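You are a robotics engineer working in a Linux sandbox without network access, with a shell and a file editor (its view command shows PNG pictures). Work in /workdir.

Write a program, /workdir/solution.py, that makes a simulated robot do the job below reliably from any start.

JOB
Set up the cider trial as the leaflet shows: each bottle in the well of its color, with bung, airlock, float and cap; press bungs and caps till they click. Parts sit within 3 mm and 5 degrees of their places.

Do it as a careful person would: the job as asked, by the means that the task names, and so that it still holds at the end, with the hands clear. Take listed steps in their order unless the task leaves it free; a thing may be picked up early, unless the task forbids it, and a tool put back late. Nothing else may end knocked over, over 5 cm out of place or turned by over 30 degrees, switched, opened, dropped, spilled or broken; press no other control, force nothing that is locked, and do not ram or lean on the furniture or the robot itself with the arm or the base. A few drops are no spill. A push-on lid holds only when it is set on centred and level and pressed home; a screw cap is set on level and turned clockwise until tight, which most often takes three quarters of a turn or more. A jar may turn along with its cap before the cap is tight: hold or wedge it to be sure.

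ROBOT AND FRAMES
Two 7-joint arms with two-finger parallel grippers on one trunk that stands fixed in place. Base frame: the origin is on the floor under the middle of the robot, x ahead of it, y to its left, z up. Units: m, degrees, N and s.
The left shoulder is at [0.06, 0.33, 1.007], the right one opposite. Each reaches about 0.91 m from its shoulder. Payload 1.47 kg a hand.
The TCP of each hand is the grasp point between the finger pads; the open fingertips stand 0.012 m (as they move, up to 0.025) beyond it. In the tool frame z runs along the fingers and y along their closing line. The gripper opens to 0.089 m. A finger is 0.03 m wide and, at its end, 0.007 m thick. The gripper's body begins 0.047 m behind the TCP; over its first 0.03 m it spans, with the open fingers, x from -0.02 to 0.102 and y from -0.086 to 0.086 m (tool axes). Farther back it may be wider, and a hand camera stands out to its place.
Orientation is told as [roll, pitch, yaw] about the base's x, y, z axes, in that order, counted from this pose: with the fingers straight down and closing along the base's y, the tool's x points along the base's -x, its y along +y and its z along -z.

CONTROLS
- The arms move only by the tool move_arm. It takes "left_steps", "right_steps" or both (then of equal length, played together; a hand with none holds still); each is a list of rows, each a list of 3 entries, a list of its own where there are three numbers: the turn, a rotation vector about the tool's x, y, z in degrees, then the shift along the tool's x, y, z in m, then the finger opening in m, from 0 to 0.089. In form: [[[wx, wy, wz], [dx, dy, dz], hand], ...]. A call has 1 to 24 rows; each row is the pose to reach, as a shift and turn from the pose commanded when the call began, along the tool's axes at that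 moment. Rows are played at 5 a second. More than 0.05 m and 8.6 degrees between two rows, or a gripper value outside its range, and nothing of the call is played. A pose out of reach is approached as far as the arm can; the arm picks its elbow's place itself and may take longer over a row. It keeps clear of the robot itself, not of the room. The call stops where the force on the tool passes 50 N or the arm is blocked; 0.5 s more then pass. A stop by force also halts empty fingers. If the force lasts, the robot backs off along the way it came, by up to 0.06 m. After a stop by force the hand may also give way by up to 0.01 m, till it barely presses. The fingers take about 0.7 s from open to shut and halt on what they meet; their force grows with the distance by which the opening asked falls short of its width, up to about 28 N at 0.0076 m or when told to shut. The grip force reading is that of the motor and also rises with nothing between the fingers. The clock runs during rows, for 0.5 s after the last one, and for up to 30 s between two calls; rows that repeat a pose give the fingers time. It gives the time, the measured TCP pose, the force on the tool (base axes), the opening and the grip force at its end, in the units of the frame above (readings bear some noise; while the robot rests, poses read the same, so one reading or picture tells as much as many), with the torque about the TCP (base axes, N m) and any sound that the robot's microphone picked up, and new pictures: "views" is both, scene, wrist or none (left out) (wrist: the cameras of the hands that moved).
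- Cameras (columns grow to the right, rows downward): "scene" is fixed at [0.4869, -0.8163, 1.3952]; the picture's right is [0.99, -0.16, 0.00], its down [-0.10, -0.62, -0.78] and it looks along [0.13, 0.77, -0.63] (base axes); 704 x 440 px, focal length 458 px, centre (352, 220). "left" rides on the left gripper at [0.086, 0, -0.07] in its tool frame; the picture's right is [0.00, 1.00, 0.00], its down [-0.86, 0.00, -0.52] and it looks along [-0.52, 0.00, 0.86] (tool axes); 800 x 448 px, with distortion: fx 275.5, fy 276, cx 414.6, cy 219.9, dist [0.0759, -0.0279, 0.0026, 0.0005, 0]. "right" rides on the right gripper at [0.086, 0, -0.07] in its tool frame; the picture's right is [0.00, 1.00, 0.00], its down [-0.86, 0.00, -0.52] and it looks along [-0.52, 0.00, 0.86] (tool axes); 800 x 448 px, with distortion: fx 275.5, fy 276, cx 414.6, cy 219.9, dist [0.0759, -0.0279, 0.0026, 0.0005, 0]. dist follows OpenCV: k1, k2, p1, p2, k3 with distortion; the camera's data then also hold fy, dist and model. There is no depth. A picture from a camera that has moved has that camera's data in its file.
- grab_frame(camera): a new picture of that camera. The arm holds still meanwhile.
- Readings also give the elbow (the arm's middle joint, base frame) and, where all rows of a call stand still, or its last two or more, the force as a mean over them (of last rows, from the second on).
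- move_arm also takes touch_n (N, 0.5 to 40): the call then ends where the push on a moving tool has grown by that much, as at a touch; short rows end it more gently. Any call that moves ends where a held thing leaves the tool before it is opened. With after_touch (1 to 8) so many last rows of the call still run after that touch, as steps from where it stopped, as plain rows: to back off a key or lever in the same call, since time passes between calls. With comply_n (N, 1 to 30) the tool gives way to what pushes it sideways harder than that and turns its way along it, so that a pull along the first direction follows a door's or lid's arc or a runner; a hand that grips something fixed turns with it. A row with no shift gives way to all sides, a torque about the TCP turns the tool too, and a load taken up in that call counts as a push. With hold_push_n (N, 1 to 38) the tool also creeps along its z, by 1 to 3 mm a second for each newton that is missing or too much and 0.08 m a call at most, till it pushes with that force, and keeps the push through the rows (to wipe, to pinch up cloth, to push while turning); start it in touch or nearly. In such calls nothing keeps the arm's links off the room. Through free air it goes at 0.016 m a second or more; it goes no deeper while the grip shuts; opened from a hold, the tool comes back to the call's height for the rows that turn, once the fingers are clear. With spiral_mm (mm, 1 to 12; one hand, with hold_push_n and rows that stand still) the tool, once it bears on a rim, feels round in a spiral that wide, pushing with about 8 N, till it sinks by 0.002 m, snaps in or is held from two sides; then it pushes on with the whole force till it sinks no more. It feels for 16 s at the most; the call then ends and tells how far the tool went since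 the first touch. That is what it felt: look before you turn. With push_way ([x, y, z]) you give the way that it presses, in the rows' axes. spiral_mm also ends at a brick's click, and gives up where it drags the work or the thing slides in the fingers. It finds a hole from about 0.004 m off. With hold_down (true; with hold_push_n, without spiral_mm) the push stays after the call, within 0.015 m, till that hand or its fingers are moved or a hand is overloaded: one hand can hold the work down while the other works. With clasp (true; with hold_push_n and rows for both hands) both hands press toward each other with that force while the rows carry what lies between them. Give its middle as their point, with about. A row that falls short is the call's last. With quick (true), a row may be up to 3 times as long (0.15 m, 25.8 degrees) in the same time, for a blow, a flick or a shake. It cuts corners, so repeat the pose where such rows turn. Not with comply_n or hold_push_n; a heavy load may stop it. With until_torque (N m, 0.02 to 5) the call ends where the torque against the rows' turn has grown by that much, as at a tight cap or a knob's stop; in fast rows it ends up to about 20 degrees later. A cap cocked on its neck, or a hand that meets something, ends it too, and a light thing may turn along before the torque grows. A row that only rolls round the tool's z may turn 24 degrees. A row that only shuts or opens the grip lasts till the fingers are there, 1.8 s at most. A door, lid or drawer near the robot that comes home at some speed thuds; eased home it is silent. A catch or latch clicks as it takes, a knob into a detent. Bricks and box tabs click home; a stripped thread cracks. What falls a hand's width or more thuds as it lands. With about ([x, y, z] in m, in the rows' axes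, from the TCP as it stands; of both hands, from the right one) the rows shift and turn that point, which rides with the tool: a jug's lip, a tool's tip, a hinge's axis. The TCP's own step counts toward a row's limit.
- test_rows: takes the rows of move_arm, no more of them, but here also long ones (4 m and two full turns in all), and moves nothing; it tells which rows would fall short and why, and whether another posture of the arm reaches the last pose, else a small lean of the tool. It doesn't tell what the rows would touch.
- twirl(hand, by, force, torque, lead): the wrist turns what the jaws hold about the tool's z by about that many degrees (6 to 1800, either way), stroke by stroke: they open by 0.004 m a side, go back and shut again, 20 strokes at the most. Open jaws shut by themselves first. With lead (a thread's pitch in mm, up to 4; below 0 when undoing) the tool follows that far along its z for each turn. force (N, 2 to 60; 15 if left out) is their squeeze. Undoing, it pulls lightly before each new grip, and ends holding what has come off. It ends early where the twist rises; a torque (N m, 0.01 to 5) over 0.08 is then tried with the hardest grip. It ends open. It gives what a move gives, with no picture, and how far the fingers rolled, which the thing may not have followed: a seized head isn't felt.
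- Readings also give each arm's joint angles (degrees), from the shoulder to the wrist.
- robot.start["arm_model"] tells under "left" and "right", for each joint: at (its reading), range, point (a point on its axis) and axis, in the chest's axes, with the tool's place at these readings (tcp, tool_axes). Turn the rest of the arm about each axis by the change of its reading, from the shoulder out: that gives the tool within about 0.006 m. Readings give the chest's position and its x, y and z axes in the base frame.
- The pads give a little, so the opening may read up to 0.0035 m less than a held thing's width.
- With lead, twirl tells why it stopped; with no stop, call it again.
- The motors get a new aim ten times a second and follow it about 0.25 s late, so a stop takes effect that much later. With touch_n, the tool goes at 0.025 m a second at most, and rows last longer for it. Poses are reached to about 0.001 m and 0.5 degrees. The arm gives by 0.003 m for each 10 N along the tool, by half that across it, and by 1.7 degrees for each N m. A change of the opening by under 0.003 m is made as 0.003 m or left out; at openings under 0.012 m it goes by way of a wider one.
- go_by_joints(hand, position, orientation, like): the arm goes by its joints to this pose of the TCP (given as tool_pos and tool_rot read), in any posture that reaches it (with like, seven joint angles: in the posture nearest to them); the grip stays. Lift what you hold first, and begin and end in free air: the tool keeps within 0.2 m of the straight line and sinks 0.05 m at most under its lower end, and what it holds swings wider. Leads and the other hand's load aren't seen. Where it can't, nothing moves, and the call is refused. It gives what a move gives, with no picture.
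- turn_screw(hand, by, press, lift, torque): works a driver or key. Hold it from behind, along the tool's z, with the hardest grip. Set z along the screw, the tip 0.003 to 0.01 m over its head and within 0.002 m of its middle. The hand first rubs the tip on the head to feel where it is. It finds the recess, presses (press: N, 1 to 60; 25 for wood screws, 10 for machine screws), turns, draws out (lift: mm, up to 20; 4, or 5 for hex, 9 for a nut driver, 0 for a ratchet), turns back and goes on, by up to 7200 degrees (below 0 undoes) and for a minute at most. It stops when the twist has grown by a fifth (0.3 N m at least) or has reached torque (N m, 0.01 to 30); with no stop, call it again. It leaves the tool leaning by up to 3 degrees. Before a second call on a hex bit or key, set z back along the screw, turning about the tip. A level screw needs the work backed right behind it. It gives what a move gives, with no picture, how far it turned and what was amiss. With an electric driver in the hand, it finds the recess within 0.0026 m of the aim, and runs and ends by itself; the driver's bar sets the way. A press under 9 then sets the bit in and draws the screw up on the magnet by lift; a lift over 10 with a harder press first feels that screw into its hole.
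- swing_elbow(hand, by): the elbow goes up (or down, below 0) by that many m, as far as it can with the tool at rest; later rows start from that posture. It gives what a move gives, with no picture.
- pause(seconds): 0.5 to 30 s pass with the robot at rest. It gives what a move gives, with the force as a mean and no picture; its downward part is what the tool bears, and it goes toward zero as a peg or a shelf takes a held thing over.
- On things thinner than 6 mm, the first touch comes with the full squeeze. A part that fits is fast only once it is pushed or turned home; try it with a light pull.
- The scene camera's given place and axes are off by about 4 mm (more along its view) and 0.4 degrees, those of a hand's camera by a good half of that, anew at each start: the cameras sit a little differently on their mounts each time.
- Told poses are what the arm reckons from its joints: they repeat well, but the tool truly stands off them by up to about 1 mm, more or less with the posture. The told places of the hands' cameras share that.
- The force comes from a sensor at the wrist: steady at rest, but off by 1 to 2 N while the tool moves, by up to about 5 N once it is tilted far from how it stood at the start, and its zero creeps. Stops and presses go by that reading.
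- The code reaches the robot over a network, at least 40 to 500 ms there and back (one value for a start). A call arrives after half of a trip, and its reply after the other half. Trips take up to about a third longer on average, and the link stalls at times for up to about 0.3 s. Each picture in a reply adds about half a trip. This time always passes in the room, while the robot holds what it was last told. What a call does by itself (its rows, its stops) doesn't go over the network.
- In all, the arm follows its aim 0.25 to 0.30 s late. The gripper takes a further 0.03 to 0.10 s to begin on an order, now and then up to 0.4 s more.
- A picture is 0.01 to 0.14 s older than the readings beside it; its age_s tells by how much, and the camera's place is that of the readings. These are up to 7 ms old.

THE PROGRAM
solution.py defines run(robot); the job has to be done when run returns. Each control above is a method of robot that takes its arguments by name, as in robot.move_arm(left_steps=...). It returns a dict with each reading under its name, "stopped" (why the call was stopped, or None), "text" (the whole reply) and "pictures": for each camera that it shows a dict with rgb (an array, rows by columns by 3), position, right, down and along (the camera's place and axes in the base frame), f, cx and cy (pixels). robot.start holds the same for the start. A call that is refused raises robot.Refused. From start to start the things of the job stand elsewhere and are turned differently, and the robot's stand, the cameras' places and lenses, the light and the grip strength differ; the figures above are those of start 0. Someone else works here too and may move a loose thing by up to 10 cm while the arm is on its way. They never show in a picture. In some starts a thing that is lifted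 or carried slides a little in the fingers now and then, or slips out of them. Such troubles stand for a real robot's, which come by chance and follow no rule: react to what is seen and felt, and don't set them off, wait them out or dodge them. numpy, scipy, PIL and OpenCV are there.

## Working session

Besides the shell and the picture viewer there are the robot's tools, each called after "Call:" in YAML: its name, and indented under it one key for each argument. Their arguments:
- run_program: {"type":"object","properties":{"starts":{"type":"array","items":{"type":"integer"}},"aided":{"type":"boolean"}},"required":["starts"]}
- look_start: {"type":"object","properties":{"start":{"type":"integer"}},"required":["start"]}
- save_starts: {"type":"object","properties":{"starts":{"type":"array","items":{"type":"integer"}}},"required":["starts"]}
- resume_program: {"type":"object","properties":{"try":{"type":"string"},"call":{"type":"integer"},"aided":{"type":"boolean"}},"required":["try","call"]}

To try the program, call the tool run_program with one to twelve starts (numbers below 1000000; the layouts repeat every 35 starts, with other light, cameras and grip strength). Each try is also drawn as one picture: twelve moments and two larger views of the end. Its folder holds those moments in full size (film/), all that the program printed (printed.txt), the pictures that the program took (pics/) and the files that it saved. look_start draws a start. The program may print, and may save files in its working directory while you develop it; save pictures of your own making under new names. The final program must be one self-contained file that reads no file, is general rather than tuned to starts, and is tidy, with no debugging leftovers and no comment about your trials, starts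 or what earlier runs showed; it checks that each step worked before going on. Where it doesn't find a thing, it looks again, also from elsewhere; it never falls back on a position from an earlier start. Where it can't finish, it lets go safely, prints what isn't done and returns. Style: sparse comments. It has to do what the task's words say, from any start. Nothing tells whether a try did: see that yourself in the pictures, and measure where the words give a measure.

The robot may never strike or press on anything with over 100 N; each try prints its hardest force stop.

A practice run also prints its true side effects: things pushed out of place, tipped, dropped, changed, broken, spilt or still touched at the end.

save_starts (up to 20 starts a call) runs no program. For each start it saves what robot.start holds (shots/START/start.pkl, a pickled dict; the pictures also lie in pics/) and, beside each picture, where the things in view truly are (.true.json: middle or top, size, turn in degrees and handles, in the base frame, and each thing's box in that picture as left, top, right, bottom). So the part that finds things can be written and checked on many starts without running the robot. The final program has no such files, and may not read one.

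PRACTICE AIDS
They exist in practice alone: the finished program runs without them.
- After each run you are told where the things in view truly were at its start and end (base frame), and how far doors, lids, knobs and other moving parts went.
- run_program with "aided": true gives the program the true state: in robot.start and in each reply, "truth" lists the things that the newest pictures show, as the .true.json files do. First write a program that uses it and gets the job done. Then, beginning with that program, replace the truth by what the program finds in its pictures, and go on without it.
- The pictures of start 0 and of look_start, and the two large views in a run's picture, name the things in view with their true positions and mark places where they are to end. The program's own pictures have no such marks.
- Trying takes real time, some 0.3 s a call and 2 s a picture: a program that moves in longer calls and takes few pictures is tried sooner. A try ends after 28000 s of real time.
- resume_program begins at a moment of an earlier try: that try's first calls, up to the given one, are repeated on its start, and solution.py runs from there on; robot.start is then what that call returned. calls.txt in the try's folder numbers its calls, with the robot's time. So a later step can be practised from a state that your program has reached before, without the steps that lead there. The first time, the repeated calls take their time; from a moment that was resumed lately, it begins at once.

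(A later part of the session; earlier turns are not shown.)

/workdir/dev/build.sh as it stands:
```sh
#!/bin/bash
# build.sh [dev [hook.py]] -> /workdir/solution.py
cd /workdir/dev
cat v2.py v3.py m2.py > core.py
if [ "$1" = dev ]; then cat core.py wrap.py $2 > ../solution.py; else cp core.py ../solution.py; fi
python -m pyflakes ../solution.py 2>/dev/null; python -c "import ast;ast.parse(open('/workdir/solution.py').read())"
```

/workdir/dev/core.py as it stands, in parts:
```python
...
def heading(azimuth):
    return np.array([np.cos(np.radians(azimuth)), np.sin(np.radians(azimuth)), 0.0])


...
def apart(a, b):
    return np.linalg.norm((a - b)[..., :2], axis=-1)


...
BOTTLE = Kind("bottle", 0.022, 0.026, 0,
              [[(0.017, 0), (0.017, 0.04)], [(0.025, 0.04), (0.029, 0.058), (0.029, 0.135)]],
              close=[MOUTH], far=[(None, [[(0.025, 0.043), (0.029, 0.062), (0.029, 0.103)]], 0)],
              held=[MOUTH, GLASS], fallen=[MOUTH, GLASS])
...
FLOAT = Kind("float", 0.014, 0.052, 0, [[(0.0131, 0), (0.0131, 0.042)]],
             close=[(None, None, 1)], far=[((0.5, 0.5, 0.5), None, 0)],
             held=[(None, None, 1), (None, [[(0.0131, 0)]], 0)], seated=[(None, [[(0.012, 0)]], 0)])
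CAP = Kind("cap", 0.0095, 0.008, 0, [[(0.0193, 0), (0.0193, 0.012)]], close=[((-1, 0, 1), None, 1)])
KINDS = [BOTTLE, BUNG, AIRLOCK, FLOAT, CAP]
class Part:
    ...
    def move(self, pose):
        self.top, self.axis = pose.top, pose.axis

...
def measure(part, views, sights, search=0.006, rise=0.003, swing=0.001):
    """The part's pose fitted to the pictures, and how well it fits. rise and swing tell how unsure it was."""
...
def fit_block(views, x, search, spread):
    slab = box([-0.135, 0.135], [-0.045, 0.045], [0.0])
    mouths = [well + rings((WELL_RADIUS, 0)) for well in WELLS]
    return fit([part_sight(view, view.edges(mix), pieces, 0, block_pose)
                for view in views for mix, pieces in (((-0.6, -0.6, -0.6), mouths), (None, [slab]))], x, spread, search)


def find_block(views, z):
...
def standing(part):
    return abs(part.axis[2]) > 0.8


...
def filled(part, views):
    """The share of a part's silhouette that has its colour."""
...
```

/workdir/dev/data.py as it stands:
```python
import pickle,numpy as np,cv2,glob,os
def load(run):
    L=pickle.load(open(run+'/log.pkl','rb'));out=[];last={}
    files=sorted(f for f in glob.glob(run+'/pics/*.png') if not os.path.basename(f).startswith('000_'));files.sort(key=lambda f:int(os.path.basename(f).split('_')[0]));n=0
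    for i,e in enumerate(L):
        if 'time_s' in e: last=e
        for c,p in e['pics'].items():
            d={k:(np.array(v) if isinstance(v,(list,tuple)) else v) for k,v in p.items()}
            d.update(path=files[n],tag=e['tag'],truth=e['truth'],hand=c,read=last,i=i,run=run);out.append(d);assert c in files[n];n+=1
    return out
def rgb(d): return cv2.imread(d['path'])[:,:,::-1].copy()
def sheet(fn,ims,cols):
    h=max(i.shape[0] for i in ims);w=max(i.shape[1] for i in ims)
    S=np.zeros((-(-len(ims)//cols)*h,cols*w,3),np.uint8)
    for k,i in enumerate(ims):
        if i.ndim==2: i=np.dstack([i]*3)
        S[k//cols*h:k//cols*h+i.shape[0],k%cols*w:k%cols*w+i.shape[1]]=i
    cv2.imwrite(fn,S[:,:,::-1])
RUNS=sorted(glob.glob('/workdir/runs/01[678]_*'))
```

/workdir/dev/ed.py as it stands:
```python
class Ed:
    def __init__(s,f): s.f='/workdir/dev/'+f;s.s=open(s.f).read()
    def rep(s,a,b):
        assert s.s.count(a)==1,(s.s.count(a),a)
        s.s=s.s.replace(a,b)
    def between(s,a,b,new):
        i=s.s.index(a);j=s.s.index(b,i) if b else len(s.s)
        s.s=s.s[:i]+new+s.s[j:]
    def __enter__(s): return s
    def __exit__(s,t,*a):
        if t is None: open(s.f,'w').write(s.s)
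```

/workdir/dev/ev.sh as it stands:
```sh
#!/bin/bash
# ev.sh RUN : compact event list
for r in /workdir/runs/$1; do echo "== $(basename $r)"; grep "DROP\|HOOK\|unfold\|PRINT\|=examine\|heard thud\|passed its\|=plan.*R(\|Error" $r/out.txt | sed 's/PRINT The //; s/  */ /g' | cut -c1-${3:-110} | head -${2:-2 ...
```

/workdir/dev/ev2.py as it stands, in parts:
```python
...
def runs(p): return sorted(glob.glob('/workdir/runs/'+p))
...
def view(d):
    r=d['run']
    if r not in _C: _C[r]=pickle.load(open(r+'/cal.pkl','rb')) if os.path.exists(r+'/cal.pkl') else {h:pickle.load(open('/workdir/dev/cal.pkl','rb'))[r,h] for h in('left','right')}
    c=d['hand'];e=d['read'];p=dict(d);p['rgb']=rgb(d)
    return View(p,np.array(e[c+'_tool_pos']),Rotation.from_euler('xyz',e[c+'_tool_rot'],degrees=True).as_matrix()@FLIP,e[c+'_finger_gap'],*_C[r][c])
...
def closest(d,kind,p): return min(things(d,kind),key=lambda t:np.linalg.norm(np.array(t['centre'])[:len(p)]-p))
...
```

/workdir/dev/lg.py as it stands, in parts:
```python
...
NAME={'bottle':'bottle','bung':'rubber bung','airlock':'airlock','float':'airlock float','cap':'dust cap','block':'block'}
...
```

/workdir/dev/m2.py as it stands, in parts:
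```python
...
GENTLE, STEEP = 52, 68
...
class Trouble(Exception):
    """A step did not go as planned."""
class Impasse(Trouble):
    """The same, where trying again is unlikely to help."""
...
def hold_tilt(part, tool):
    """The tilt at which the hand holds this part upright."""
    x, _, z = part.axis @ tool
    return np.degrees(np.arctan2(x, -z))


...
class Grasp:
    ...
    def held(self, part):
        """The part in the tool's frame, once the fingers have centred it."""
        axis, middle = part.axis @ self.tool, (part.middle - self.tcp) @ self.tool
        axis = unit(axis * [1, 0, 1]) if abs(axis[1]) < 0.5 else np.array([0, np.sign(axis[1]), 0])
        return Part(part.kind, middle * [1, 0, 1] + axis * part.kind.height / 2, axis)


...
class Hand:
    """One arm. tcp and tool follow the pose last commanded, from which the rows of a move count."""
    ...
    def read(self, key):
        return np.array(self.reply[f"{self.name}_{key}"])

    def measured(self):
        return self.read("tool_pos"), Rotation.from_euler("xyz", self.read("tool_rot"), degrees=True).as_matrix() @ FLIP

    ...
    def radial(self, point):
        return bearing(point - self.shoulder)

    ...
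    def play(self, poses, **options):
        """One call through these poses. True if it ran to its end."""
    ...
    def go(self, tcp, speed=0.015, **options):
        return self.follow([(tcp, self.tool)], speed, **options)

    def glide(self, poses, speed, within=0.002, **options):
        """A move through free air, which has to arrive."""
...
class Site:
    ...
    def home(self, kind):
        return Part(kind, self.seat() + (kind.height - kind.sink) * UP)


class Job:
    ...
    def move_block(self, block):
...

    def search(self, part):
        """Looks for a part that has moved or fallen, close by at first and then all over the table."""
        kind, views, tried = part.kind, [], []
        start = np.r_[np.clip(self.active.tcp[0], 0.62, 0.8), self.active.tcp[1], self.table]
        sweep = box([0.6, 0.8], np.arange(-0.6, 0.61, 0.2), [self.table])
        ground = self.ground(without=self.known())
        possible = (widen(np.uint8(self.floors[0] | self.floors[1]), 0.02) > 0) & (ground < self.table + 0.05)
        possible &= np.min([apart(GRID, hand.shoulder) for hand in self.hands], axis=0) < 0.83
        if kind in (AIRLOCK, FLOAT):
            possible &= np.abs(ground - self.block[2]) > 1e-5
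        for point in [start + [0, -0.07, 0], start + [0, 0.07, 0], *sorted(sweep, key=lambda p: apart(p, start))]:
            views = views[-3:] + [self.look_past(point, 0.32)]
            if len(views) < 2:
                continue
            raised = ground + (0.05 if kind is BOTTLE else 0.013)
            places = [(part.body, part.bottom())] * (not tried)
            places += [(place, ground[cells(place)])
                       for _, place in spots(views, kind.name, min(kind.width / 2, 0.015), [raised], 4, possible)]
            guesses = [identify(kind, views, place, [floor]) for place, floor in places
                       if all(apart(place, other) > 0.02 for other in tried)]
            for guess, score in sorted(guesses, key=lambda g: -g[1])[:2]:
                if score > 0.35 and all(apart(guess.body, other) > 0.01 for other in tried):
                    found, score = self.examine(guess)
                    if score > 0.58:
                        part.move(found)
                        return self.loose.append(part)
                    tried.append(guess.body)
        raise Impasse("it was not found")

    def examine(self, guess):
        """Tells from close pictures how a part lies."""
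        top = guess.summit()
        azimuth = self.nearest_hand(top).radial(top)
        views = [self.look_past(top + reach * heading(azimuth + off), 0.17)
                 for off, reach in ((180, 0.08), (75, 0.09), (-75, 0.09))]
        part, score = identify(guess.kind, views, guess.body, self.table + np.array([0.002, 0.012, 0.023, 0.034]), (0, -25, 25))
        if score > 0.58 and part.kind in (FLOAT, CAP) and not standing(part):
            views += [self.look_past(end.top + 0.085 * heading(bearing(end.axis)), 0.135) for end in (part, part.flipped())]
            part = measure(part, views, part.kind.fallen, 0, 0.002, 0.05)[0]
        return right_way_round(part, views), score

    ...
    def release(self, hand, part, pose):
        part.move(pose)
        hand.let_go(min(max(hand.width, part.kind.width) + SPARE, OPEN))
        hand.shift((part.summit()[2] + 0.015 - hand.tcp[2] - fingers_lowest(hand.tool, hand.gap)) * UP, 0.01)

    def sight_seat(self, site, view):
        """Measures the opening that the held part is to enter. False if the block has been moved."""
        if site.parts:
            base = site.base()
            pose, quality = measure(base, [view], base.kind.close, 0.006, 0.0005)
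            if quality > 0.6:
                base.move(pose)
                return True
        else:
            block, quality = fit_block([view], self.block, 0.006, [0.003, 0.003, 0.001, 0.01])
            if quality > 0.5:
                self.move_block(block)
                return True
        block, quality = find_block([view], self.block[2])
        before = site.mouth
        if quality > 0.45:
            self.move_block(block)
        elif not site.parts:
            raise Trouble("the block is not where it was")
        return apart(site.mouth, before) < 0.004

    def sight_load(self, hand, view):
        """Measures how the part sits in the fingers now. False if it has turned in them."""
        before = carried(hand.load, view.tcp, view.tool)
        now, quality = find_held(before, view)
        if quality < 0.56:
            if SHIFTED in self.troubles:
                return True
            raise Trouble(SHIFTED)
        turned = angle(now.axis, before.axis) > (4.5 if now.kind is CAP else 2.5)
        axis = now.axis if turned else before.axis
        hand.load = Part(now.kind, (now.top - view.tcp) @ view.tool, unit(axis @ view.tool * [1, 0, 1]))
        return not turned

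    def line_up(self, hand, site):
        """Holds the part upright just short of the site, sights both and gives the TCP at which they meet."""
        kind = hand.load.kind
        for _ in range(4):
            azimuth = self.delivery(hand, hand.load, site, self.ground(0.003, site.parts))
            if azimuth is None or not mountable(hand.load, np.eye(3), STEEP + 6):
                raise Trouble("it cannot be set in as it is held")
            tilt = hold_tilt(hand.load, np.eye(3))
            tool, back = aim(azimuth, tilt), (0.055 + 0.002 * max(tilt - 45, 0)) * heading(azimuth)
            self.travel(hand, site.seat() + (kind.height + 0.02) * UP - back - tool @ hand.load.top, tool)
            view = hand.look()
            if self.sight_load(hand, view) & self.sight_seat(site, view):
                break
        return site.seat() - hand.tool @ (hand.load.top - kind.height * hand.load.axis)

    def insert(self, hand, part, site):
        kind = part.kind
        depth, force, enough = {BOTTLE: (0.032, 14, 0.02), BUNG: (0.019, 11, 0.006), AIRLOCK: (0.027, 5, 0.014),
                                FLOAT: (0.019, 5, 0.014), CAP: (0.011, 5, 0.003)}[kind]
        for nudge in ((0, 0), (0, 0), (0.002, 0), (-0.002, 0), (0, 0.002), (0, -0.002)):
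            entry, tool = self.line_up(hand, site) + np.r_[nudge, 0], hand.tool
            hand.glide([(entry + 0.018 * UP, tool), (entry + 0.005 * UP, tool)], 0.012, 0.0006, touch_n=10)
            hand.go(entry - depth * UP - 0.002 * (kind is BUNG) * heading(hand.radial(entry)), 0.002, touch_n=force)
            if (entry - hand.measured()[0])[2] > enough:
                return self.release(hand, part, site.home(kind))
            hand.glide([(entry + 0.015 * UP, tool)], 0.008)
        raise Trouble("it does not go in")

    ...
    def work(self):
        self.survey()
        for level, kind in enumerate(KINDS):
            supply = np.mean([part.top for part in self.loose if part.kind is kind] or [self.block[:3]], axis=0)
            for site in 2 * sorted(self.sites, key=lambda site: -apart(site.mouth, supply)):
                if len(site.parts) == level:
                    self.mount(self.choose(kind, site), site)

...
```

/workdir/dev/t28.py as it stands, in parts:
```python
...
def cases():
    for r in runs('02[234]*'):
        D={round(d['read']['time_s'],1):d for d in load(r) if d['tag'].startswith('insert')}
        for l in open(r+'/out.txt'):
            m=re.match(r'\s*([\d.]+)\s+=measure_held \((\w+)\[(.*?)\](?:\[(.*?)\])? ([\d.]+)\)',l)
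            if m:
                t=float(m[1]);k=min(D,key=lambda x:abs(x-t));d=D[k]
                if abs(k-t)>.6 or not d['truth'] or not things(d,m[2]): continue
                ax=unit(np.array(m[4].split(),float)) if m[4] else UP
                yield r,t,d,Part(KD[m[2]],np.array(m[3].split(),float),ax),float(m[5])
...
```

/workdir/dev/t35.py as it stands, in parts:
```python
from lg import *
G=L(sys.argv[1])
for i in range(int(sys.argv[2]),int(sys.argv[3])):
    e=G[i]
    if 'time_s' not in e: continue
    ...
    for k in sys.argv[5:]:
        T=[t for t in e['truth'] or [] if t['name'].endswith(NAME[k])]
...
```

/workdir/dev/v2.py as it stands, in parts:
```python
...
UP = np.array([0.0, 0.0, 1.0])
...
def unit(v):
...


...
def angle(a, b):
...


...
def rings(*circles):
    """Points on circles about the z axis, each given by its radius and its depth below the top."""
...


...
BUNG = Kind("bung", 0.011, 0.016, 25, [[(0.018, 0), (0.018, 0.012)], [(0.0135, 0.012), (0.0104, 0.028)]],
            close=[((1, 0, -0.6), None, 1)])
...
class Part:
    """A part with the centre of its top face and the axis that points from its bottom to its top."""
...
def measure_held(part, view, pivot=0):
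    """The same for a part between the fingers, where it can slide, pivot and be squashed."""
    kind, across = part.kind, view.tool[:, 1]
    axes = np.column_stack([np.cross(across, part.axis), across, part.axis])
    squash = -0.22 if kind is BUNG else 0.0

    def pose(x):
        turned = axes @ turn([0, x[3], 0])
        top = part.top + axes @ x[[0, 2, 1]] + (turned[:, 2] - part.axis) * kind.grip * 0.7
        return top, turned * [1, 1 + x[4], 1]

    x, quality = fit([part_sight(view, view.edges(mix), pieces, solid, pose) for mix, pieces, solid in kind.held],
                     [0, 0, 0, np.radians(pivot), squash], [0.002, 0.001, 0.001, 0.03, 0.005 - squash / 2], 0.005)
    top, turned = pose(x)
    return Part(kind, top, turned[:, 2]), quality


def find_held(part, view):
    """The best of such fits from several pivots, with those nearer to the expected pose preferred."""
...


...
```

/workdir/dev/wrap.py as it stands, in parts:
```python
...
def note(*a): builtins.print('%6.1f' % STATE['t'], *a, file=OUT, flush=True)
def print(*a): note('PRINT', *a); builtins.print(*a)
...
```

```bash
cd /workdir/dev; python t35.py 025_start29 163 176 left bung | cut -c1-130;  python t35.py 025_start33 152 164 left bung | cut -c1-130; python - <<'E'
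from lg import *
import collections
# peak forces and final tilts of presses
for r in sorted(glob.glob('/workdir/runs/025*')):
    G=pickle.load(open(r+'/log.pkl','rb'));s='';cur=[]
    for e in G:
        if e['tag'].startswith('press') and 'time_s' in e: cur.append(e)
        elif cur:
            k=cur[0]['tag'].split()[1];h=min(('left','right'),key=lambda h:cur[-1][h+'_finger_gap']);p=np.array(cur[-1][h+'_tool_pos'])
            tl=lambda e:min([t for t in e['truth'] if t['name'].endswith(NAME[k])],key=lambda t:np.linalg.norm(p-t['centre']))['tilt']
            sn=[np.linalg.norm(c[h+'_contact_force']) for c in cur if 'snap' in str(c.get('heard'))]
            s+=' %s n%d max%.0f t%d>%d;'%(k[0],len(cur),max(np.linalg.norm(c[h+'_contact_force']) for c in cur),tl(cur[0]),tl(cur[-1]));cur=[]
    print(r[-7:],s)
E
```

```text
163 351.5 [0.7463 0.0116 0.9369] az-25 t30 sl73 F [-0.  0.  0.] g 0.0  [0.746, 0.012, 0.891] t1  
164 352.9 [0.7462 0.0117 0.9328] az-25 t30 sl74 F [0. 0. 0.] g 0.0  [0.746, 0.012, 0.891] t1  
165 354.3 [0.7465 0.0114 0.9326] az-25 t31 sl74 F [1. 0. 4.] g 0.0  [0.746, 0.012, 0.892] t1  
166 355.7 [0.7466 0.0114 0.9326] az-25 t31 sl75 F [-1.  1.  8.] g 0.0  [0.746, 0.012, 0.892] t1  
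167 357.2 [0.7462 0.0115 0.9324] az-25 t31 sl77 F [-0.  0. 11.] g 0.0  [0.746, 0.012, 0.891] t1  
168 358.6 [0.7457 0.0117 0.9284] az-25 t31 sl78 F [ 2. -1. 10.] g 0.0  [0.746, 0.012, 0.888] t2  
169 360.0 [0.7458 0.0117 0.9281] az-25 t32 sl79 F [ 1. -0. 13.] g 0.0  [0.746, 0.012, 0.887] t2  
170 361.4 [0.7458 0.0116 0.9278] az-25 t32 sl79 F [-1.  1. 17.] g 0.0  [0.746, 0.012, 0.887] t2  
171 362.8 [0.7455 0.0118 0.9274] az-25 t32 sl81 F [-0. -0. 19.] g 0.0  [0.746, 0.012, 0.887] t3  
172 364.2 [0.7452 0.0117 0.927 ] az-25 t32 sl82 F [-2.  1. 23.] g 0.0  [0.746, 0.012, 0.886] t3  
173 365.7 [0.745  0.0118 0.9265] az-25 t32 sl83 F [-2. -0. 25.] g 0.0  [0.746, 0.012, 0.886] t3  
174 367.2 [0.7456 0.012  0.9236] az-25 t33 sl84 F [-0. -0.  0.] g 0.0  [0.746, 0.012, 0.882] t2 STOP 
175 369.0 [0.747  0.0115 0.9482] az-25 t30 sl70 F [-0.  0.  0.] g 0.0  [0.746, 0.012, 0.882] t2  
152 300.9 [ 0.6722 -0.0659  0.9331] az-33 t30 sl99 F [ 0. -0.  0.] g 0.0  [0.671, -0.066, 0.892] t1  
153 302.1 [ 0.6722 -0.0661  0.9328] az-33 t30 sl100 F [ 1. -1.  4.] g 0.0  [0.671, -0.065, 0.892] t1  
154 303.3 [ 0.6716 -0.0659  0.9328] az-33 t31 sl103 F [ 1. -2.  7.] g 0.0  [0.671, -0.065, 0.892] t1  
155 304.5 [ 0.6716 -0.0658  0.9323] az-33 t31 sl103 F [-0. -1. 10.] g 0.0  [0.671, -0.065, 0.892] t1  
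156 305.6 [ 0.6711 -0.0653  0.9279] az-33 t31 sl105 F [ 2. -2. 10.] g 0.0  [0.671, -0.065, 0.888] t1  
157 306.8 [ 0.6712 -0.0654  0.9278] az-33 t31 sl106 F [-0. -1. 14.] g 0.0  [0.671, -0.065, 0.888] t1  
158 308.0 [ 0.6712 -0.0653  0.9274] az-33 t31 sl106 F [-2.  0. 17.] g 0.0  [0.671, -0.065, 0.887] t1  
159 309.2 [ 0.6711 -0.0653  0.9271] az-33 t32 sl108 F [-2.  0. 20.] g 0.0  [0.671, -0.065, 0.887] t2  
160 310.4 [ 0.6709 -0.0651  0.9266] az-33 t32 sl109 F [-2.  0. 23.] g 0.0  [0.671, -0.065, 0.886] t2  
161 311.6 [ 0.6706 -0.0649  0.9262] az-33 t32 sl111 F [-1.  0. 26.] g 0.0  [0.671, -0.065, 0.886] t2  
162 313.0 [ 0.6712 -0.0653  0.9228] az-33 t32 sl111 F [-1.  0.  1.] g 0.0  [0.671, -0.065, 0.882] t1 STOP 
163 314.6 [ 0.6718 -0.0657  0.9488] az-33 t30 sl96 F [ 0. -0.  0.] g 0.0  [0.671, -0.065, 0.882] t1  
start25  b n12 max21 t1>0; b n14 max26 t0>0; b n12 max26 t0>0; c n8 max0 t0>0; c n9 max1 t0>0; c n8 max1 t0>0;
start26  b n12 max21 t2>2; b n14 max25 t1>1; b n12 max22 t1>1; c n9 max1 t1>1; c n9 max1 t1>0; c n10 max0 t0>0;
start28  b n13 max27 t0>0; b n13 max25 t1>0; b n16 max30 t1>0; c n8 max1 t0>0; c n9 max1 t0>0; c n10 max1 t0>0;
start29  b n14 max26 t0>0; b n13 max25 t1>0; b n14 max25 t1>2; c n7 max1 t1>1; c n9 max0 t1>1; c n10 max1 t1>1;
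start30  b n12 max21 t0>0; b n13 max23 t1>0; b n14 max24 t1>1; c n7 max0 t0>0; c n10 max0 t0>0; c n11 max1 t0>0;
start31  b n15 max26 t2>1; b n13 max27 t0>0; c n11 max25 t0>0; c n11 max24 t2>2;
start32  b n13 max24 t1>0; b n15 max28 t1>0; b n12 max24 t1>0; c n11 max0 t0>0; c n11 max1 t0>0; c n9 max0 t0>0;
start33  b n13 max26 t2>1; b n14 max26 t1>1; b n12 max25 t1>1; c n8 max1 t0>0; c n10 max1 t0>0; c n11 max1 t0>0;
start34  b n12 max21 t2>0; b n12 max21 t1>0; b n12 max24 t2>1; c n12 max25 t1>0; c n15 max27 t0>0; c n9 max17 t0>0;
start35  b n14 max24 t1>1; b n13 max24 t1>0; b n13 max26 t1>0; c n10 max2 t0>0; c n11 max2 t0>0; c n12 max1 t0>0;
```

```bash
cd /workdir/dev; python - <<'E'
from ed import Ed
with Ed('v2.py') as e:
    e.rep("    squash = -0.22 if kind is BUNG else 0.0\n","    squash = min(view.gap / kind.width - 1, 0) if kind is BUNG else 0.0\n")
    e.rep("0.03, 0.005 - squash / 2], 0.005)","0.03, 0.005 - squash / 8], 0.005)")
E
./build.sh dev; sed -i "s/runs('02\[234\]\*')/runs('02[2345]*')/; s/=measure_held/=(?:measure|find)_held/" t28.py; cat > t38.py <<'E'
from t28 import *
C=[]
for r,t,d,p,q in cases():
    if p.kind is not BUNG: continue
    v=view(d);T=closest(d,p.kind.name,p.middle)
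    if np.linalg.norm(p.middle-T['centre'])>.02: continue
    ax=unit(UP-v.tool[:,1]*v.tool[2,1]);p0=Part(p.kind,np.array(T['centre'])+.014*ax,ax);C.append((v,p0,T,hold_tilt(p0,v.tool)))
R=lambda *c:rings(*c)
base=BUNG.held[0]
for name,H in dict(old=[base],lens=[base,(None,[R((.0045,.002)),R((.0045,.028))],-1)],lens4=[base,(None,[R((.004,.002)),R((.004,.028))],-1)],lensch=[base,(None,[R((.0045,.002)),R((.0045,.028))],-1),(None,[R((.006,0))],0)],ch=[base,(None,[R((.006,0))],0)]).items():
    BUNG.held=H;E=[];s=''
    for v,p0,T,h in C:
        b,q=find_held(p0,v);a=angle(b.axis,UP);e=(b.middle-T['centre'])*1000
        if T['tilt']>3: s+=' %d:%.0f(%.1f)'%(T['tilt'],a,q)
        elif h<52: E.append((a-T['tilt'],np.hypot(*e[:2]),e[2],q))
    E=np.array(E);print(name,len(E),np.median(E,0),np.percentile(np.abs(E),90,axis=0),'max',np.abs(E).max(0)[:3],E[:,3].min().round(2),s)
E
python t38.py
```

```text
old 74 [ 0.206  0.672 -2.322  0.983] [0.73  1.382 3.781 1.   ] max [7.589 2.142 4.932] 0.72  49:4(0.7) 54:50(0.7) 65:50(0.6) 16:18(0.9) 9:0(0.9)
lens 74 [ 1.435  0.792 -2.288  0.931] [3.558 1.438 3.748 1.   ] max [7.599 2.095 4.811] 0.77  49:4(0.7) 54:0(0.5) 65:50(0.6) 16:18(0.9) 9:6(0.9)
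lens4 74 [ 3.474  0.707 -2.424  0.942] [4.933 1.288 3.814 1.   ] max [7.949 2.083 4.584] 0.68  49:5(0.7) 54:1(0.5) 65:50(0.6) 16:18(0.9) 9:3(0.8)
lensch 74 [ 4.681  0.71  -2.096  0.88 ] [9.565 1.576 3.547 0.931] max [15.525  2.376  4.891] 0.7  49:49(0.8) 54:52(0.7) 65:1(0.4) 16:18(0.8) 9:6(0.8)
ch 74 [ 4.26   0.776 -2.523  0.862] [7.913 1.457 3.969 0.93 ] max [15.525  2.378  5.12 ] 0.71  49:49(0.8) 54:52(0.7) 65:0(0.4) 16:18(0.8) 9:1(0.7)
```

```bash
cd /workdir/dev; python - <<'E'
from ed import Ed
with Ed('m2.py') as e:
    e.rep("turned = angle(now.axis, before.axis) > (4.5 if now.kind is CAP else 2.5)","turned = angle(now.axis, before.axis) > {BUNG: 9, CAP: 5}.get(now.kind, 2.5)")
    e.rep("BUNG: (0.019, 11, 0.006)","BUNG: (0.019, 11, 0.0045)")
    e.between("            hand.go(entry - depth * UP - 0.002","        raise Trouble(\"it does not go in\")",'''            free, end = hand.read("contact_force"), entry - depth * UP - 0.002 * (kind is BUNG) * heading(hand.radial(entry))
            hand.go(end, 0.002, touch_n=force)
            if (entry - hand.measured()[0])[2] < enough:
                hand.glide([(entry + 0.005 * UP, tool)], 0.008)
                if (hand.read("contact_force") - free)[2] > -2:
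                    continue
                hand.go(end, 0.002, touch_n=force)  # It is in after all: the bottle has come up with it.
            return self.release(hand, part, site.home(kind))
''')
    e.between("    def sight_seat(self","    def sight_load(self",'''    def sight_seat(self, site, view, sure):
        """Measures the opening that the held part is to enter. False if the block has been moved."""
        if site.parts:
            base = site.base()
            pose, quality = measure(base, [view], base.kind.close, 0.006, 0.0005)
            if quality > 0.6:
                base.move(pose)
                return True
        else:
            block, quality = fit_block([view], self.block, 0.006, [0.003, 0.003, 0.001, 0.01])
            if quality > 0.5:
                self.move_block(block)
                return True
        before, (block, found) = site.mouth, find_block([view], self.block[2])
        if found > 0.45:
            self.move_block(block)
        if apart(site.mouth, before) > 0.004:
            return False
        if sure and quality < 0.45:
            raise Impasse("its seat is not as it was")
        return True

''')
    e.rep("self.sight_seat(site, view):","self.sight_seat(site, view, tilt < GENTLE):")
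    e.rep("        for level, kind in enumerate(KINDS):\n","        for level, kind in 2 * list(enumerate(KINDS)):\n")
E
./build.sh dev; grep -h "=measure (float\|not where\|=examine\|slipped" ../runs/025_start{26,30,32}/out.txt | grep -v " [01]\.[6-9]\| 1\.000" | cut -c1-120; ./ev.sh '025_start26'; ./ev.sh '025_start3[02]'
```

```text
 102.3 PRINT The bottle: it slipped out of the fingers.
 520.8 PRINT The float: it is not where it was.
 525.6 PRINT The float: it is not where it was.
 491.1 PRINT The float: it slipped out of the fingers.
== 025_start26
 3.4 unfold left [ 33. -7. 8. 111. 1. 76. -139.] [ 3. -24. -14. 126. 0. 48. -12.]
 6.9 unfold right [ 74. -44. -41. 125. -27. 91. -139.] [ 3. -25. -14. 126. -0. 48. -11.]
 102.3 bottle: it slipped out of the fingers.
 120.3 =examine (bottle[0.7603 0.3366 0.8833] 0.657)
 520.8 float: it is not where it was.
 539.1 =examine (float[ 0.6487 -0.3615 0.7894] 0.871) cpu 3s
== 025_start30
 3.5 unfold left [ 28. -1. 4. 114. 0. 67. -148.] [ 3. -24. -14. 126. -0. 48. -11.]
 7.0 unfold right [ 73. -47. -39. 123. -27. 96. -139.] [ 3. -25. -14. 127. -0. 48. -10.]
 525.6 float: it is not where it was.
 544.2 =examine (float[ 0.6286 -0.3222 0.7899] 0.864) cpu 3s
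== 025_start32
 3.4 unfold left [ 26. 6. 12. 90. -1. 84. -142.] [ 3. -25. -14. 127. -0. 48. -11.]
 7.5 unfold right [-66. -39. 56. 129. 32. 78. 155.] [ 3. -24. -14. 126. -0. 48. -11.]
 276.9 stopped stopped in row 3 (left hand): the force on the tool passed its limit at 50 N (the readings
 491.1 float: it slipped out of the fingers.
 507.7 =examine (float[ 0.6729 -0.3386 0.7897] 0.888) cpu 3s
```

```bash
cd /workdir/dev; grep "=examine (bottle" ../runs/02*/out.txt | sed 's/  */ /g' | cut -c9-120; cat > t39.py <<'E'
from ev2 import *
import core
for r in runs('02[2345]*'):
    D=[d for d in load(r) if d['tag']=='examine bottle']
    for k in range(0,len(D)-2,3):
        V=[view(d) for d in D[k:k+3]];tc=np.mean([v.tcp for v in V],0)
        T=closest(D[k+2],'bottle',tc);p=Part(BOTTLE,np.array(T['centre'])+.0675*UP)
        qs=[measure(p,V,S,.004,.005)[1] for S in (BOTTLE.fallen,BOTTLE.close,BOTTLE.far,BOTTLE.fallen[1:])]
        print(r[-8:],T['centre'],T['tilt'],np.round(qs,2),'filled %.2f'%filled(p,V))
E
python t39.py
```

```text
021_start22/out.txt: 202.5 =examine (bottle[0.7826 0.2044 0.8824][-0.02 0.01 1. ] 0.219)
021_start22/out.txt: 227.9 =examine (bottle[ 0.6843 -0.1594 0.8745] 0.735)
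021_start22/out.txt: 320.9 =examine (bottle[0.5891 0.0145 0.8756] 0.772)
023_start11/out.txt: 145.7 =examine (bottle[0.665 0.3392 0.8829] 0.617)
023_start7/out.txt: 147.7 =examine (bottle[0.6681 0.3012 0.8825] 0.652)
024_start24/out.txt: 129.1 =examine (bottle[0.7631 0.3388 0.883 ] 0.738)
025_start26/out.txt: 120.3 =examine (bottle[0.7603 0.3366 0.8833] 0.657)
_start11 [0.665, 0.339, 0.815] 0 [0.77 0.81 0.78 0.79] filled 0.58
3_start7 [0.668, 0.301, 0.815] 0 [0.85 0.81 0.79 0.82] filled 0.62
_start24 [0.68, 0.362, 0.815] 0 [0.72 0.73 0.73 0.73] filled 0.86
_start26 [0.674, 0.34, 0.815] 0 [0.82 0.66 0.72 0.89] filled 0.90
```

```bash
cd /workdir/dev; python - <<'E'
from ed import Ed
with Ed('m2.py') as e:
    e.rep('''    def search(self, part):
        """Looks for a part that has moved or fallen, close by at first and then all over the table."""
''','''    def search(self, part):
        """Finds a part that has moved or fallen."""
        best, likeliest = 0.42, None
        for found, score in self.sightings(part):
            if score > best:
                best, likeliest = score, found
            if best > 0.58:
                break
        if not likeliest:
            raise Impasse("it was not found")
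        part.move(likeliest)
        self.loose.append(part)

    def sightings(self, part):
        """Things that may be the part, as (pose, score), from close by at first and then from all over the table."""
''')
    e.between("                    found, score = self.examine(guess)","    def examine(self",'''                    tried.append(guess.body)
                    yield self.examine(guess)

''')
    e.rep("if score > 0.58 and part.kind in (FLOAT, CAP) and not standing(part):","if score > 0.42 and part.kind in (FLOAT, CAP) and not standing(part):")
E
cat > hook_nat.py <<'E'
import random
P_DROP = {'bottle': 0.0, 'bung': .22, 'airlock': .22, 'float': .15, 'cap': .22}
DROP = {'rng': None, 'left': None}
_mount = Job.mount
def mount(s, part, site):
    if DROP['rng'] is None: DROP['rng'] = random.Random(int(s.robot.start['left_tool_pos'][0] * 1e4) + 7)
    rng = DROP['rng']; u = rng.random(); DROP['left'] = rng.uniform(.02, .2) if u < P_DROP[part.kind.name] else None
    return _mount(s, part, site)
Job.mount = mount
_follow = Hand.follow
def follow(s, poses, speed, rest=2, **o):
    if s.load and DROP['left'] is not None and len(poses) > 8:
        k = next((i + 1 for i, p in enumerate(poses) if np.linalg.norm(p[0] - s.tcp) > DROP['left']), len(poses)); DROP['left'] = None
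        _follow(s, poses[:k], speed, 0)
        load, s.load = s.load, None; note('   DROP', load.kind.name, s.tcp.round(3))
        s.gap = s.width + .02; s.play([(s.tcp, s.tool)] * 3)
        raise Trouble('dropped')
    return _follow(s, poses, speed, rest, **o)
Hand.follow = follow
print = lambda *a: note('PRINT', *a)
E
./build.sh dev hook_nat.py
```

```text
(no output)
```

Call:
run_program:
  starts: [36,37,38,39,40,41,42,66]
  aided: true

```text
start 36: the program ran to its end; ended at 902 s after 466 calls; force stops 0; side effects: none; picture: runs/026_start36/film.png
truly, at the start (base frame, m): soapstone block middle [0.721, -0.085, 0.757], turned -91.0 degrees; red label bottle middle [0.688, 0.352, 0.815], turned -78.0 degrees; airlock middle [0.593, -0.296, 0.789], turned -89.0 degrees; airlock float middle [0.594, -0.361, 0.769], turned -89.0 degrees; yellow label bottle middle [0.776, 0.371, 0.815], turned -78.0 degrees; airlock middle [0.683, -0.294, 0.789], turned -89.0 degrees; airlock float middle [0.684, -0.359, 0.769], turned -89.0 degrees; green label bottle middle [0.6, 0.333, 0.815], turned -78.0 degrees; airlock middle [0.773, -0.292, 0.789], turned -89.0 degrees; airlock float middle [0.774, -0.357, 0.769], turned -89.0 degrees; rubber bung middle [0.62, 0.24, 0.762], turned -78.0 degrees; dust cap middle [0.596, -0.427, 0.754], turned -89.0 degrees; rubber bung middle [0.708, 0.259, 0.762], turned -78.0 degrees; dust cap middle [0.686, -0.425, 0.754], turned -89.0 degrees; rubber bung middle [0.796, 0.278, 0.762], turned -78.0 degrees; dust cap middle [0.776, -0.423, 0.754], turned -89.0 degrees
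truly, at the end (base frame, m): soapstone block middle [0.721, -0.085, 0.757], turned -91.0 degrees; red label bottle middle [0.722, 0.0, 0.816], turned -106.0 degrees; airlock middle [0.722, 0.0, 0.911], turned -67.0 degrees; airlock float middle [0.722, -0.001, 0.92], turned -43.0 degrees; yellow label bottle middle [0.72, -0.084, 0.816], turned -113.0 degrees; airlock middle [0.72, -0.085, 0.911], turned 76.0 degrees; airlock float middle [0.72, -0.085, 0.92], turned -65.0 degrees; green label bottle middle [0.72, -0.171, 0.816], turned -113.0 degrees; airlock middle [0.72, -0.17, 0.911], turned -78.0 degrees; airlock float middle [0.721, -0.171, 0.92], turned -75.0 degrees; rubber bung middle [0.72, -0.171, 0.882], turned -108.0 degrees; dust cap middle [0.722, 0.0, 0.949], turned -52.0 degrees; rubber bung middle [0.72, -0.084, 0.882], turned 103.0 degrees; dust cap middle [0.72, -0.085, 0.949], turned -58.0 degrees; rubber bung middle [0.722, 0.0, 0.882], turned -100.0 degrees; dust cap middle [0.72, -0.17, 0.949], turned -67.0 degrees

start 37: the program ran to its end; ended at 874 s after 406 calls; force stops 0; side effects: none; picture: runs/026_start37/film.png
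truly, at the start (base frame, m): soapstone block middle [0.747, -0.003, 0.757], turned -100.0 degrees; red label bottle middle [0.66, 0.348, 0.815], turned -91.0 degrees; airlock middle [0.592, -0.289, 0.789], turned -90.0 degrees; airlock float middle [0.592, -0.354, 0.769], turned -90.0 degrees; yellow label bottle middle [0.75, 0.346, 0.815], turned -91.0 degrees; airlock middle [0.682, -0.288, 0.789], turned -90.0 degrees; airlock float middle [0.682, -0.353, 0.769], turned -90.0 degrees; green label bottle middle [0.57, 0.349, 0.815], turned -91.0 degrees; airlock middle [0.772, -0.287, 0.789], turned -90.0 degrees; airlock float middle [0.772, -0.352, 0.769], turned -90.0 degrees; rubber bung middle [0.568, 0.254, 0.762], turned -91.0 degrees; dust cap middle [0.593, -0.42, 0.754], turned -90.0 degrees; rubber bung middle [0.658, 0.253, 0.762], turned -91.0 degrees; dust cap middle [0.683, -0.419, 0.754], turned -90.0 degrees; rubber bung middle [0.748, 0.251, 0.762], turned -91.0 degrees; dust cap middle [0.773, -0.418, 0.754], turned -90.0 degrees
truly, at the end (base frame, m): soapstone block middle [0.747, -0.003, 0.757], turned -100.0 degrees; red label bottle middle [0.762, 0.081, 0.816], turned -112.0 degrees; airlock middle [0.762, 0.081, 0.911], turned -64.0 degrees; airlock float middle [0.762, 0.081, 0.92], turned -53.0 degrees; yellow label bottle middle [0.747, -0.003, 0.816], turned -118.0 degrees; airlock middle [0.747, -0.003, 0.911], turned -69.0 degrees; airlock float middle [0.747, -0.002, 0.92], turned -62.0 degrees; green label bottle middle [0.733, -0.087, 0.816], turned -125.0 degrees; airlock middle [0.733, -0.087, 0.911], turned -73.0 degrees; airlock float middle [0.734, -0.087, 0.92], turned -67.0 degrees; rubber bung middle [0.733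, -0.087, 0.882], turned -112.0 degrees; dust cap middle [0.762, 0.081, 0.949], turned -49.0 degrees; rubber bung middle [0.747, -0.003, 0.882], turned -108.0 degrees; dust cap middle [0.747, -0.003, 0.949], turned -52.0 degrees; rubber bung middle [0.762, 0.081, 0.882], turned -115.0 degrees; dust cap middle [0.733, -0.087, 0.949], turned -61.0 degrees

start 38: the program ran to its end; ended at 868 s after 404 calls; force stops 0; side effects: none; picture: runs/026_start38/film.png
truly, at the start (base frame, m): soapstone block middle [0.742, -0.038, 0.757], turned -95.0 degrees; red label bottle middle [0.681, 0.352, 0.815], turned -83.0 degrees; airlock middle [0.596, -0.281, 0.789], turned -96.0 degrees; airlock float middle [0.589, -0.345, 0.769], turned -96.0 degrees; yellow label bottle middle [0.771, 0.364, 0.815], turned -83.0 degrees; airlock middle [0.685, -0.291, 0.789], turned -96.0 degrees; airlock float middle [0.678, -0.355, 0.769], turned -96.0 degrees; green label bottle middle [0.592, 0.34, 0.815], turned -83.0 degrees; airlock middle [0.775, -0.301, 0.789], turned -96.0 degrees; airlock float middle [0.768, -0.365, 0.769], turned -96.0 degrees; rubber bung middle [0.605, 0.246, 0.762], turned -83.0 degrees; dust cap middle [0.581, -0.411, 0.754], turned -96.0 degrees; rubber bung middle [0.694, 0.258, 0.762], turned -83.0 degrees; dust cap middle [0.671, -0.421, 0.754], turned -96.0 degrees; rubber bung middle [0.783, 0.269, 0.762], turned -83.0 degrees; dust cap middle [0.76, -0.431, 0.754], turned -96.0 degrees
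truly, at the end (base frame, m): soapstone block middle [0.742, -0.038, 0.757], turned -95.0 degrees; red label bottle middle [0.75, 0.047, 0.816], turned -106.0 degrees; airlock middle [0.749, 0.047, 0.912], turned -74.0 degrees; airlock float middle [0.748, 0.048, 0.92], turned -68.0 degrees; yellow label bottle middle [0.741, -0.038, 0.816], turned -113.0 degrees; airlock middle [0.741, -0.037, 0.911], turned -77.0 degrees; airlock float middle [0.742, -0.037, 0.92], turned -73.0 degrees; green label bottle middle [0.734, -0.123, 0.816], turned -115.0 degrees; airlock middle [0.733, -0.123, 0.911], turned -82.0 degrees; airlock float middle [0.732, -0.122, 0.92], turned -78.0 degrees; rubber bung middle [0.734, -0.123, 0.882], turned -108.0 degrees; dust cap middle [0.749, 0.047, 0.949], turned -55.0 degrees; rubber bung middle [0.741, -0.038, 0.882], turned -104.0 degrees; dust cap middle [0.741, -0.037, 0.949], turned -56.0 degrees; rubber bung middle [0.75, 0.047, 0.882], turned -99.0 degrees; dust cap middle [0.733, -0.123, 0.949], turned -47.0 degrees

start 39: the program ran to its end; ended at 849 s after 434 calls; force stops 0; side effects: none; picture: runs/026_start39/film.png
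truly, at the start (base frame, m): soapstone block middle [0.76, -0.002, 0.757], turned -81.0 degrees; red label bottle middle [0.665, 0.328, 0.815], turned -93.0 degrees; airlock middle [0.595, -0.28, 0.789], turned -90.0 degrees; airlock float middle [0.595, -0.345, 0.769], turned -90.0 degrees; yellow label bottle middle [0.755, 0.324, 0.815], turned -93.0 degrees; airlock middle [0.685, -0.28, 0.789], turned -90.0 degrees; airlock float middle [0.685, -0.345, 0.769], turned -90.0 degrees; green label bottle middle [0.575, 0.333, 0.815], turned -93.0 degrees; airlock middle [0.775, -0.28, 0.789], turned -90.0 degrees; airlock float middle [0.775, -0.345, 0.769], turned -90.0 degrees; rubber bung middle [0.571, 0.238, 0.762], turned -93.0 degrees; dust cap middle [0.595, -0.411, 0.754], turned -90.0 degrees; rubber bung middle [0.661, 0.234, 0.762], turned -93.0 degrees; dust cap middle [0.685, -0.411, 0.754], turned -90.0 degrees; rubber bung middle [0.75, 0.229, 0.762], turned -93.0 degrees; dust cap middle [0.775, -0.411, 0.754], turned -90.0 degrees
truly, at the end (base frame, m): soapstone block middle [0.76, -0.002, 0.757], turned -81.0 degrees; red label bottle middle [0.746, 0.082, 0.816], turned -112.0 degrees; airlock middle [0.745, 0.083, 0.912], turned -65.0 degrees; airlock float middle [0.743, 0.084, 0.92], turned -35.0 degrees; yellow label bottle middle [0.76, -0.001, 0.816], turned -118.0 degrees; airlock middle [0.76, -0.001, 0.911], turned -69.0 degrees; airlock float middle [0.76, -0.002, 0.92], turned -61.0 degrees; green label bottle middle [0.772, -0.085, 0.816], turned -124.0 degrees; airlock middle [0.772, -0.085, 0.911], turned -75.0 degrees; airlock float middle [0.772, -0.085, 0.92], turned -68.0 degrees; rubber bung middle [0.772, -0.085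, 0.882], turned -106.0 degrees; dust cap middle [0.744, 0.084, 0.95], turned -65.0 degrees; rubber bung middle [0.76, -0.001, 0.882], turned -108.0 degrees; dust cap middle [0.76, -0.001, 0.949], turned -57.0 degrees; rubber bung middle [0.746, 0.083, 0.882], turned -104.0 degrees; dust cap middle [0.772, -0.085, 0.949], turned -64.0 degrees

start 40: the program ran to its end; ended at 1141 s after 493 calls; force stops 1, the hardest at 50 N; side effects: none; picture: runs/026_start40/film.png
truly, at the start (base frame, m): soapstone block middle [0.739, -0.08, 0.757], turned -101.0 degrees; red label bottle middle [0.674, 0.356, 0.815], turned -100.0 degrees; airlock middle [0.595, -0.28, 0.789], turned -90.0 degrees; airlock float middle [0.595, -0.345, 0.769], turned -90.0 degrees; yellow label bottle middle [0.763, 0.34, 0.815], turned -100.0 degrees; airlock middle [0.685, -0.28, 0.789], turned -90.0 degrees; airlock float middle [0.685, -0.345, 0.769], turned -90.0 degrees; green label bottle middle [0.585, 0.372, 0.815], turned -100.0 degrees; airlock middle [0.775, -0.28, 0.789], turned -90.0 degrees; airlock float middle [0.775, -0.345, 0.769], turned -90.0 degrees; rubber bung middle [0.569, 0.278, 0.762], turned -100.0 degrees; dust cap middle [0.595, -0.411, 0.754], turned -90.0 degrees; rubber bung middle [0.658, 0.262, 0.762], turned -100.0 degrees; dust cap middle [0.685, -0.411, 0.754], turned -90.0 degrees; rubber bung middle [0.746, 0.247, 0.762], turned -100.0 degrees; dust cap middle [0.775, -0.411, 0.754], turned -90.0 degrees
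truly, at the end (base frame, m): soapstone block middle [0.739, -0.08, 0.757], turned -101.0 degrees; red label bottle middle [0.755, 0.004, 0.816], turned -128.0 degrees; airlock middle [0.755, 0.004, 0.912], turned -70.0 degrees; airlock float middle [0.754, 0.005, 0.92], turned -62.0 degrees; yellow label bottle middle [0.739, -0.08, 0.816], turned -131.0 degrees; airlock middle [0.739, -0.079, 0.911], turned -75.0 degrees; airlock float middle [0.739, -0.079, 0.92], turned -60.0 degrees; green label bottle middle [0.724, -0.164, 0.816], turned -136.0 degrees; airlock middle [0.723, -0.164, 0.912], turned -113.0 degrees; airlock float middle [0.723, -0.164, 0.92], turned -75.0 degrees; rubber bung middle [0.724, -0.164, 0.882], turned -126.0 degrees; dust cap middle [0.755, 0.004, 0.949], turned -52.0 degrees; rubber bung middle [0.739, -0.08, 0.882], turned -124.0 degrees; dust cap middle [0.739, -0.079, 0.949], turned -57.0 degrees; rubber bung middle [0.755, 0.004, 0.882], turned -118.0 degrees; dust cap middle [0.723, -0.164, 0.949], turned -69.0 degrees

start 41: the program ran to its end; ended at 859 s after 414 calls; force stops 0; side effects: none; picture: runs/026_start41/film.png
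truly, at the start (base frame, m): soapstone block middle [0.725, -0.065, 0.757], turned -90.0 degrees; red label bottle middle [0.7, 0.341, 0.815], turned -82.0 degrees; airlock middle [0.595, -0.28, 0.789], turned -90.0 degrees; airlock float middle [0.595, -0.345, 0.769], turned -90.0 degrees; yellow label bottle middle [0.789, 0.354, 0.815], turned -82.0 degrees; airlock middle [0.685, -0.28, 0.789], turned -90.0 degrees; airlock float middle [0.685, -0.345, 0.769], turned -90.0 degrees; green label bottle middle [0.611, 0.329, 0.815], turned -82.0 degrees; airlock middle [0.775, -0.28, 0.789], turned -90.0 degrees; airlock float middle [0.775, -0.345, 0.769], turned -90.0 degrees; rubber bung middle [0.625, 0.235, 0.762], turned -82.0 degrees; dust cap middle [0.595, -0.411, 0.754], turned -90.0 degrees; rubber bung middle [0.714, 0.247, 0.762], turned -82.0 degrees; dust cap middle [0.685, -0.411, 0.754], turned -90.0 degrees; rubber bung middle [0.803, 0.26, 0.762], turned -82.0 degrees; dust cap middle [0.775, -0.411, 0.754], turned -90.0 degrees
truly, at the end (base frame, m): soapstone block middle [0.725, -0.065, 0.757], turned -90.0 degrees; red label bottle middle [0.725, 0.021, 0.816], turned -108.0 degrees; airlock middle [0.724, 0.021, 0.911], turned -68.0 degrees; airlock float middle [0.725, 0.02, 0.92], turned -61.0 degrees; yellow label bottle middle [0.725, -0.065, 0.816], turned -114.0 degrees; airlock middle [0.725, -0.065, 0.911], turned -73.0 degrees; airlock float middle [0.725, -0.065, 0.92], turned -68.0 degrees; green label bottle middle [0.725, -0.149, 0.816], turned -117.0 degrees; airlock middle [0.724, -0.148, 0.912], turned -78.0 degrees; airlock float middle [0.724, -0.147, 0.92], turned -72.0 degrees; rubber bung middle [0.725, -0.149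, 0.882], turned -109.0 degrees; dust cap middle [0.724, 0.021, 0.949], turned -54.0 degrees; rubber bung middle [0.725, -0.065, 0.882], turned -105.0 degrees; dust cap middle [0.725, -0.065, 0.949], turned -60.0 degrees; rubber bung middle [0.725, 0.021, 0.882], turned -101.0 degrees; dust cap middle [0.724, -0.148, 0.949], turned -82.0 degrees

start 42: the program ran to its end; ended at 1618 s after 843 calls; force stops 0; side effects: none; picture: runs/026_start42/film.png
truly, at the start (base frame, m): soapstone block middle [0.718, -0.065, 0.757], turned -118.0 degrees; red label bottle middle [0.663, 0.347, 0.815], turned -76.0 degrees; airlock middle [0.586, -0.316, 0.789], turned -90.0 degrees; airlock float middle [0.586, -0.381, 0.769], turned -90.0 degrees; yellow label bottle middle [0.75, 0.369, 0.815], turned -76.0 degrees; airlock middle [0.676, -0.315, 0.789], turned -90.0 degrees; airlock float middle [0.676, -0.38, 0.769], turned -90.0 degrees; green label bottle middle [0.576, 0.325, 0.815], turned -76.0 degrees; airlock middle [0.766, -0.314, 0.789], turned -90.0 degrees; airlock float middle [0.766, -0.379, 0.769], turned -90.0 degrees; rubber bung middle [0.599, 0.233, 0.762], turned -76.0 degrees; dust cap middle [0.587, -0.447, 0.754], turned -90.0 degrees; rubber bung middle [0.686, 0.255, 0.762], turned -76.0 degrees; dust cap middle [0.677, -0.446, 0.754], turned -90.0 degrees; rubber bung middle [0.773, 0.277, 0.762], turned -76.0 degrees; dust cap middle [0.767, -0.445, 0.754], turned -90.0 degrees
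truly, at the end (base frame, m): soapstone block middle [0.718, -0.065, 0.757], turned -118.0 degrees; red label bottle middle [0.757, 0.01, 0.816], turned -109.0 degrees; airlock middle [0.718, -0.065, 0.912], turned -70.0 degrees; airlock float middle [0.719, -0.065, 0.92], turned -54.0 degrees; yellow label bottle middle [0.719, -0.064, 0.816], turned -107.0 degrees; airlock middle [0.678, -0.139, 0.911], turned 64.0 degrees; airlock float middle [0.679, -0.14, 0.92], turned -56.0 degrees; green label bottle middle [0.678, -0.139, 0.816], turned -113.0 degrees; airlock middle [0.757, 0.01, 0.911], turned -65.0 degrees; airlock float middle [0.757, 0.009, 0.92], turned -59.0 degrees; rubber bung middle [0.678, -0.139, 0.882], turned -172.0 degrees; dust cap middle [0.718, -0.065, 0.949], turned -55.0 degrees; rubber bung middle [0.719, -0.064, 0.882], turned -100.0 degrees; dust cap middle [0.678, -0.139, 0.949], turned -58.0 degrees; rubber bung middle [0.757, 0.01, 0.882], turned -77.0 degrees; dust cap middle [0.757, 0.01, 0.949], turned -52.0 degrees

start 66: the program ran to its end; ended at 874 s after 425 calls; force stops 1, the hardest at 50 N; side effects: none; picture: runs/026_start66/film.png
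truly, at the start (base frame, m): soapstone block middle [0.728, -0.072, 0.757], turned -73.0 degrees; red label bottle middle [0.711, 0.361, 0.815], turned -88.0 degrees; airlock middle [0.595, -0.28, 0.789], turned -90.0 degrees; airlock float middle [0.595, -0.345, 0.769], turned -90.0 degrees; yellow label bottle middle [0.801, 0.364, 0.815], turned -88.0 degrees; airlock middle [0.685, -0.28, 0.789], turned -90.0 degrees; airlock float middle [0.685, -0.345, 0.769], turned -90.0 degrees; green label bottle middle [0.621, 0.359, 0.815], turned -88.0 degrees; airlock middle [0.775, -0.28, 0.789], turned -90.0 degrees; airlock float middle [0.775, -0.345, 0.769], turned -90.0 degrees; rubber bung middle [0.623, 0.264, 0.762], turned -88.0 degrees; dust cap middle [0.595, -0.411, 0.754], turned -90.0 degrees; rubber bung middle [0.713, 0.266, 0.762], turned -88.0 degrees; dust cap middle [0.685, -0.411, 0.754], turned -90.0 degrees; rubber bung middle [0.803, 0.269, 0.762], turned -88.0 degrees; dust cap middle [0.775, -0.411, 0.754], turned -90.0 degrees
truly, at the end (base frame, m): soapstone block middle [0.728, -0.072, 0.757], turned -73.0 degrees; red label bottle middle [0.703, 0.009, 0.816], turned -117.0 degrees; airlock middle [0.702, 0.01, 0.911], turned -68.0 degrees; airlock float middle [0.702, 0.009, 0.92], turned -57.0 degrees; yellow label bottle middle [0.728, -0.071, 0.816], turned -123.0 degrees; airlock middle [0.728, -0.072, 0.911], turned -74.0 degrees; airlock float middle [0.726, -0.072, 0.92], turned -66.0 degrees; green label bottle middle [0.752, -0.152, 0.816], turned -127.0 degrees; airlock middle [0.752, -0.153, 0.911], turned -80.0 degrees; airlock float middle [0.751, -0.154, 0.92], turned -80.0 degrees; rubber bung middle [0.752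, -0.152, 0.882], turned -114.0 degrees; dust cap middle [0.702, 0.01, 0.949], turned -51.0 degrees; rubber bung middle [0.728, -0.071, 0.882], turned -113.0 degrees; dust cap middle [0.728, -0.072, 0.949], turned -61.0 degrees; rubber bung middle [0.703, 0.009, 0.882], turned -131.0 degrees; dust cap middle [0.752, -0.153, 0.949], turned -69.0 degrees
```

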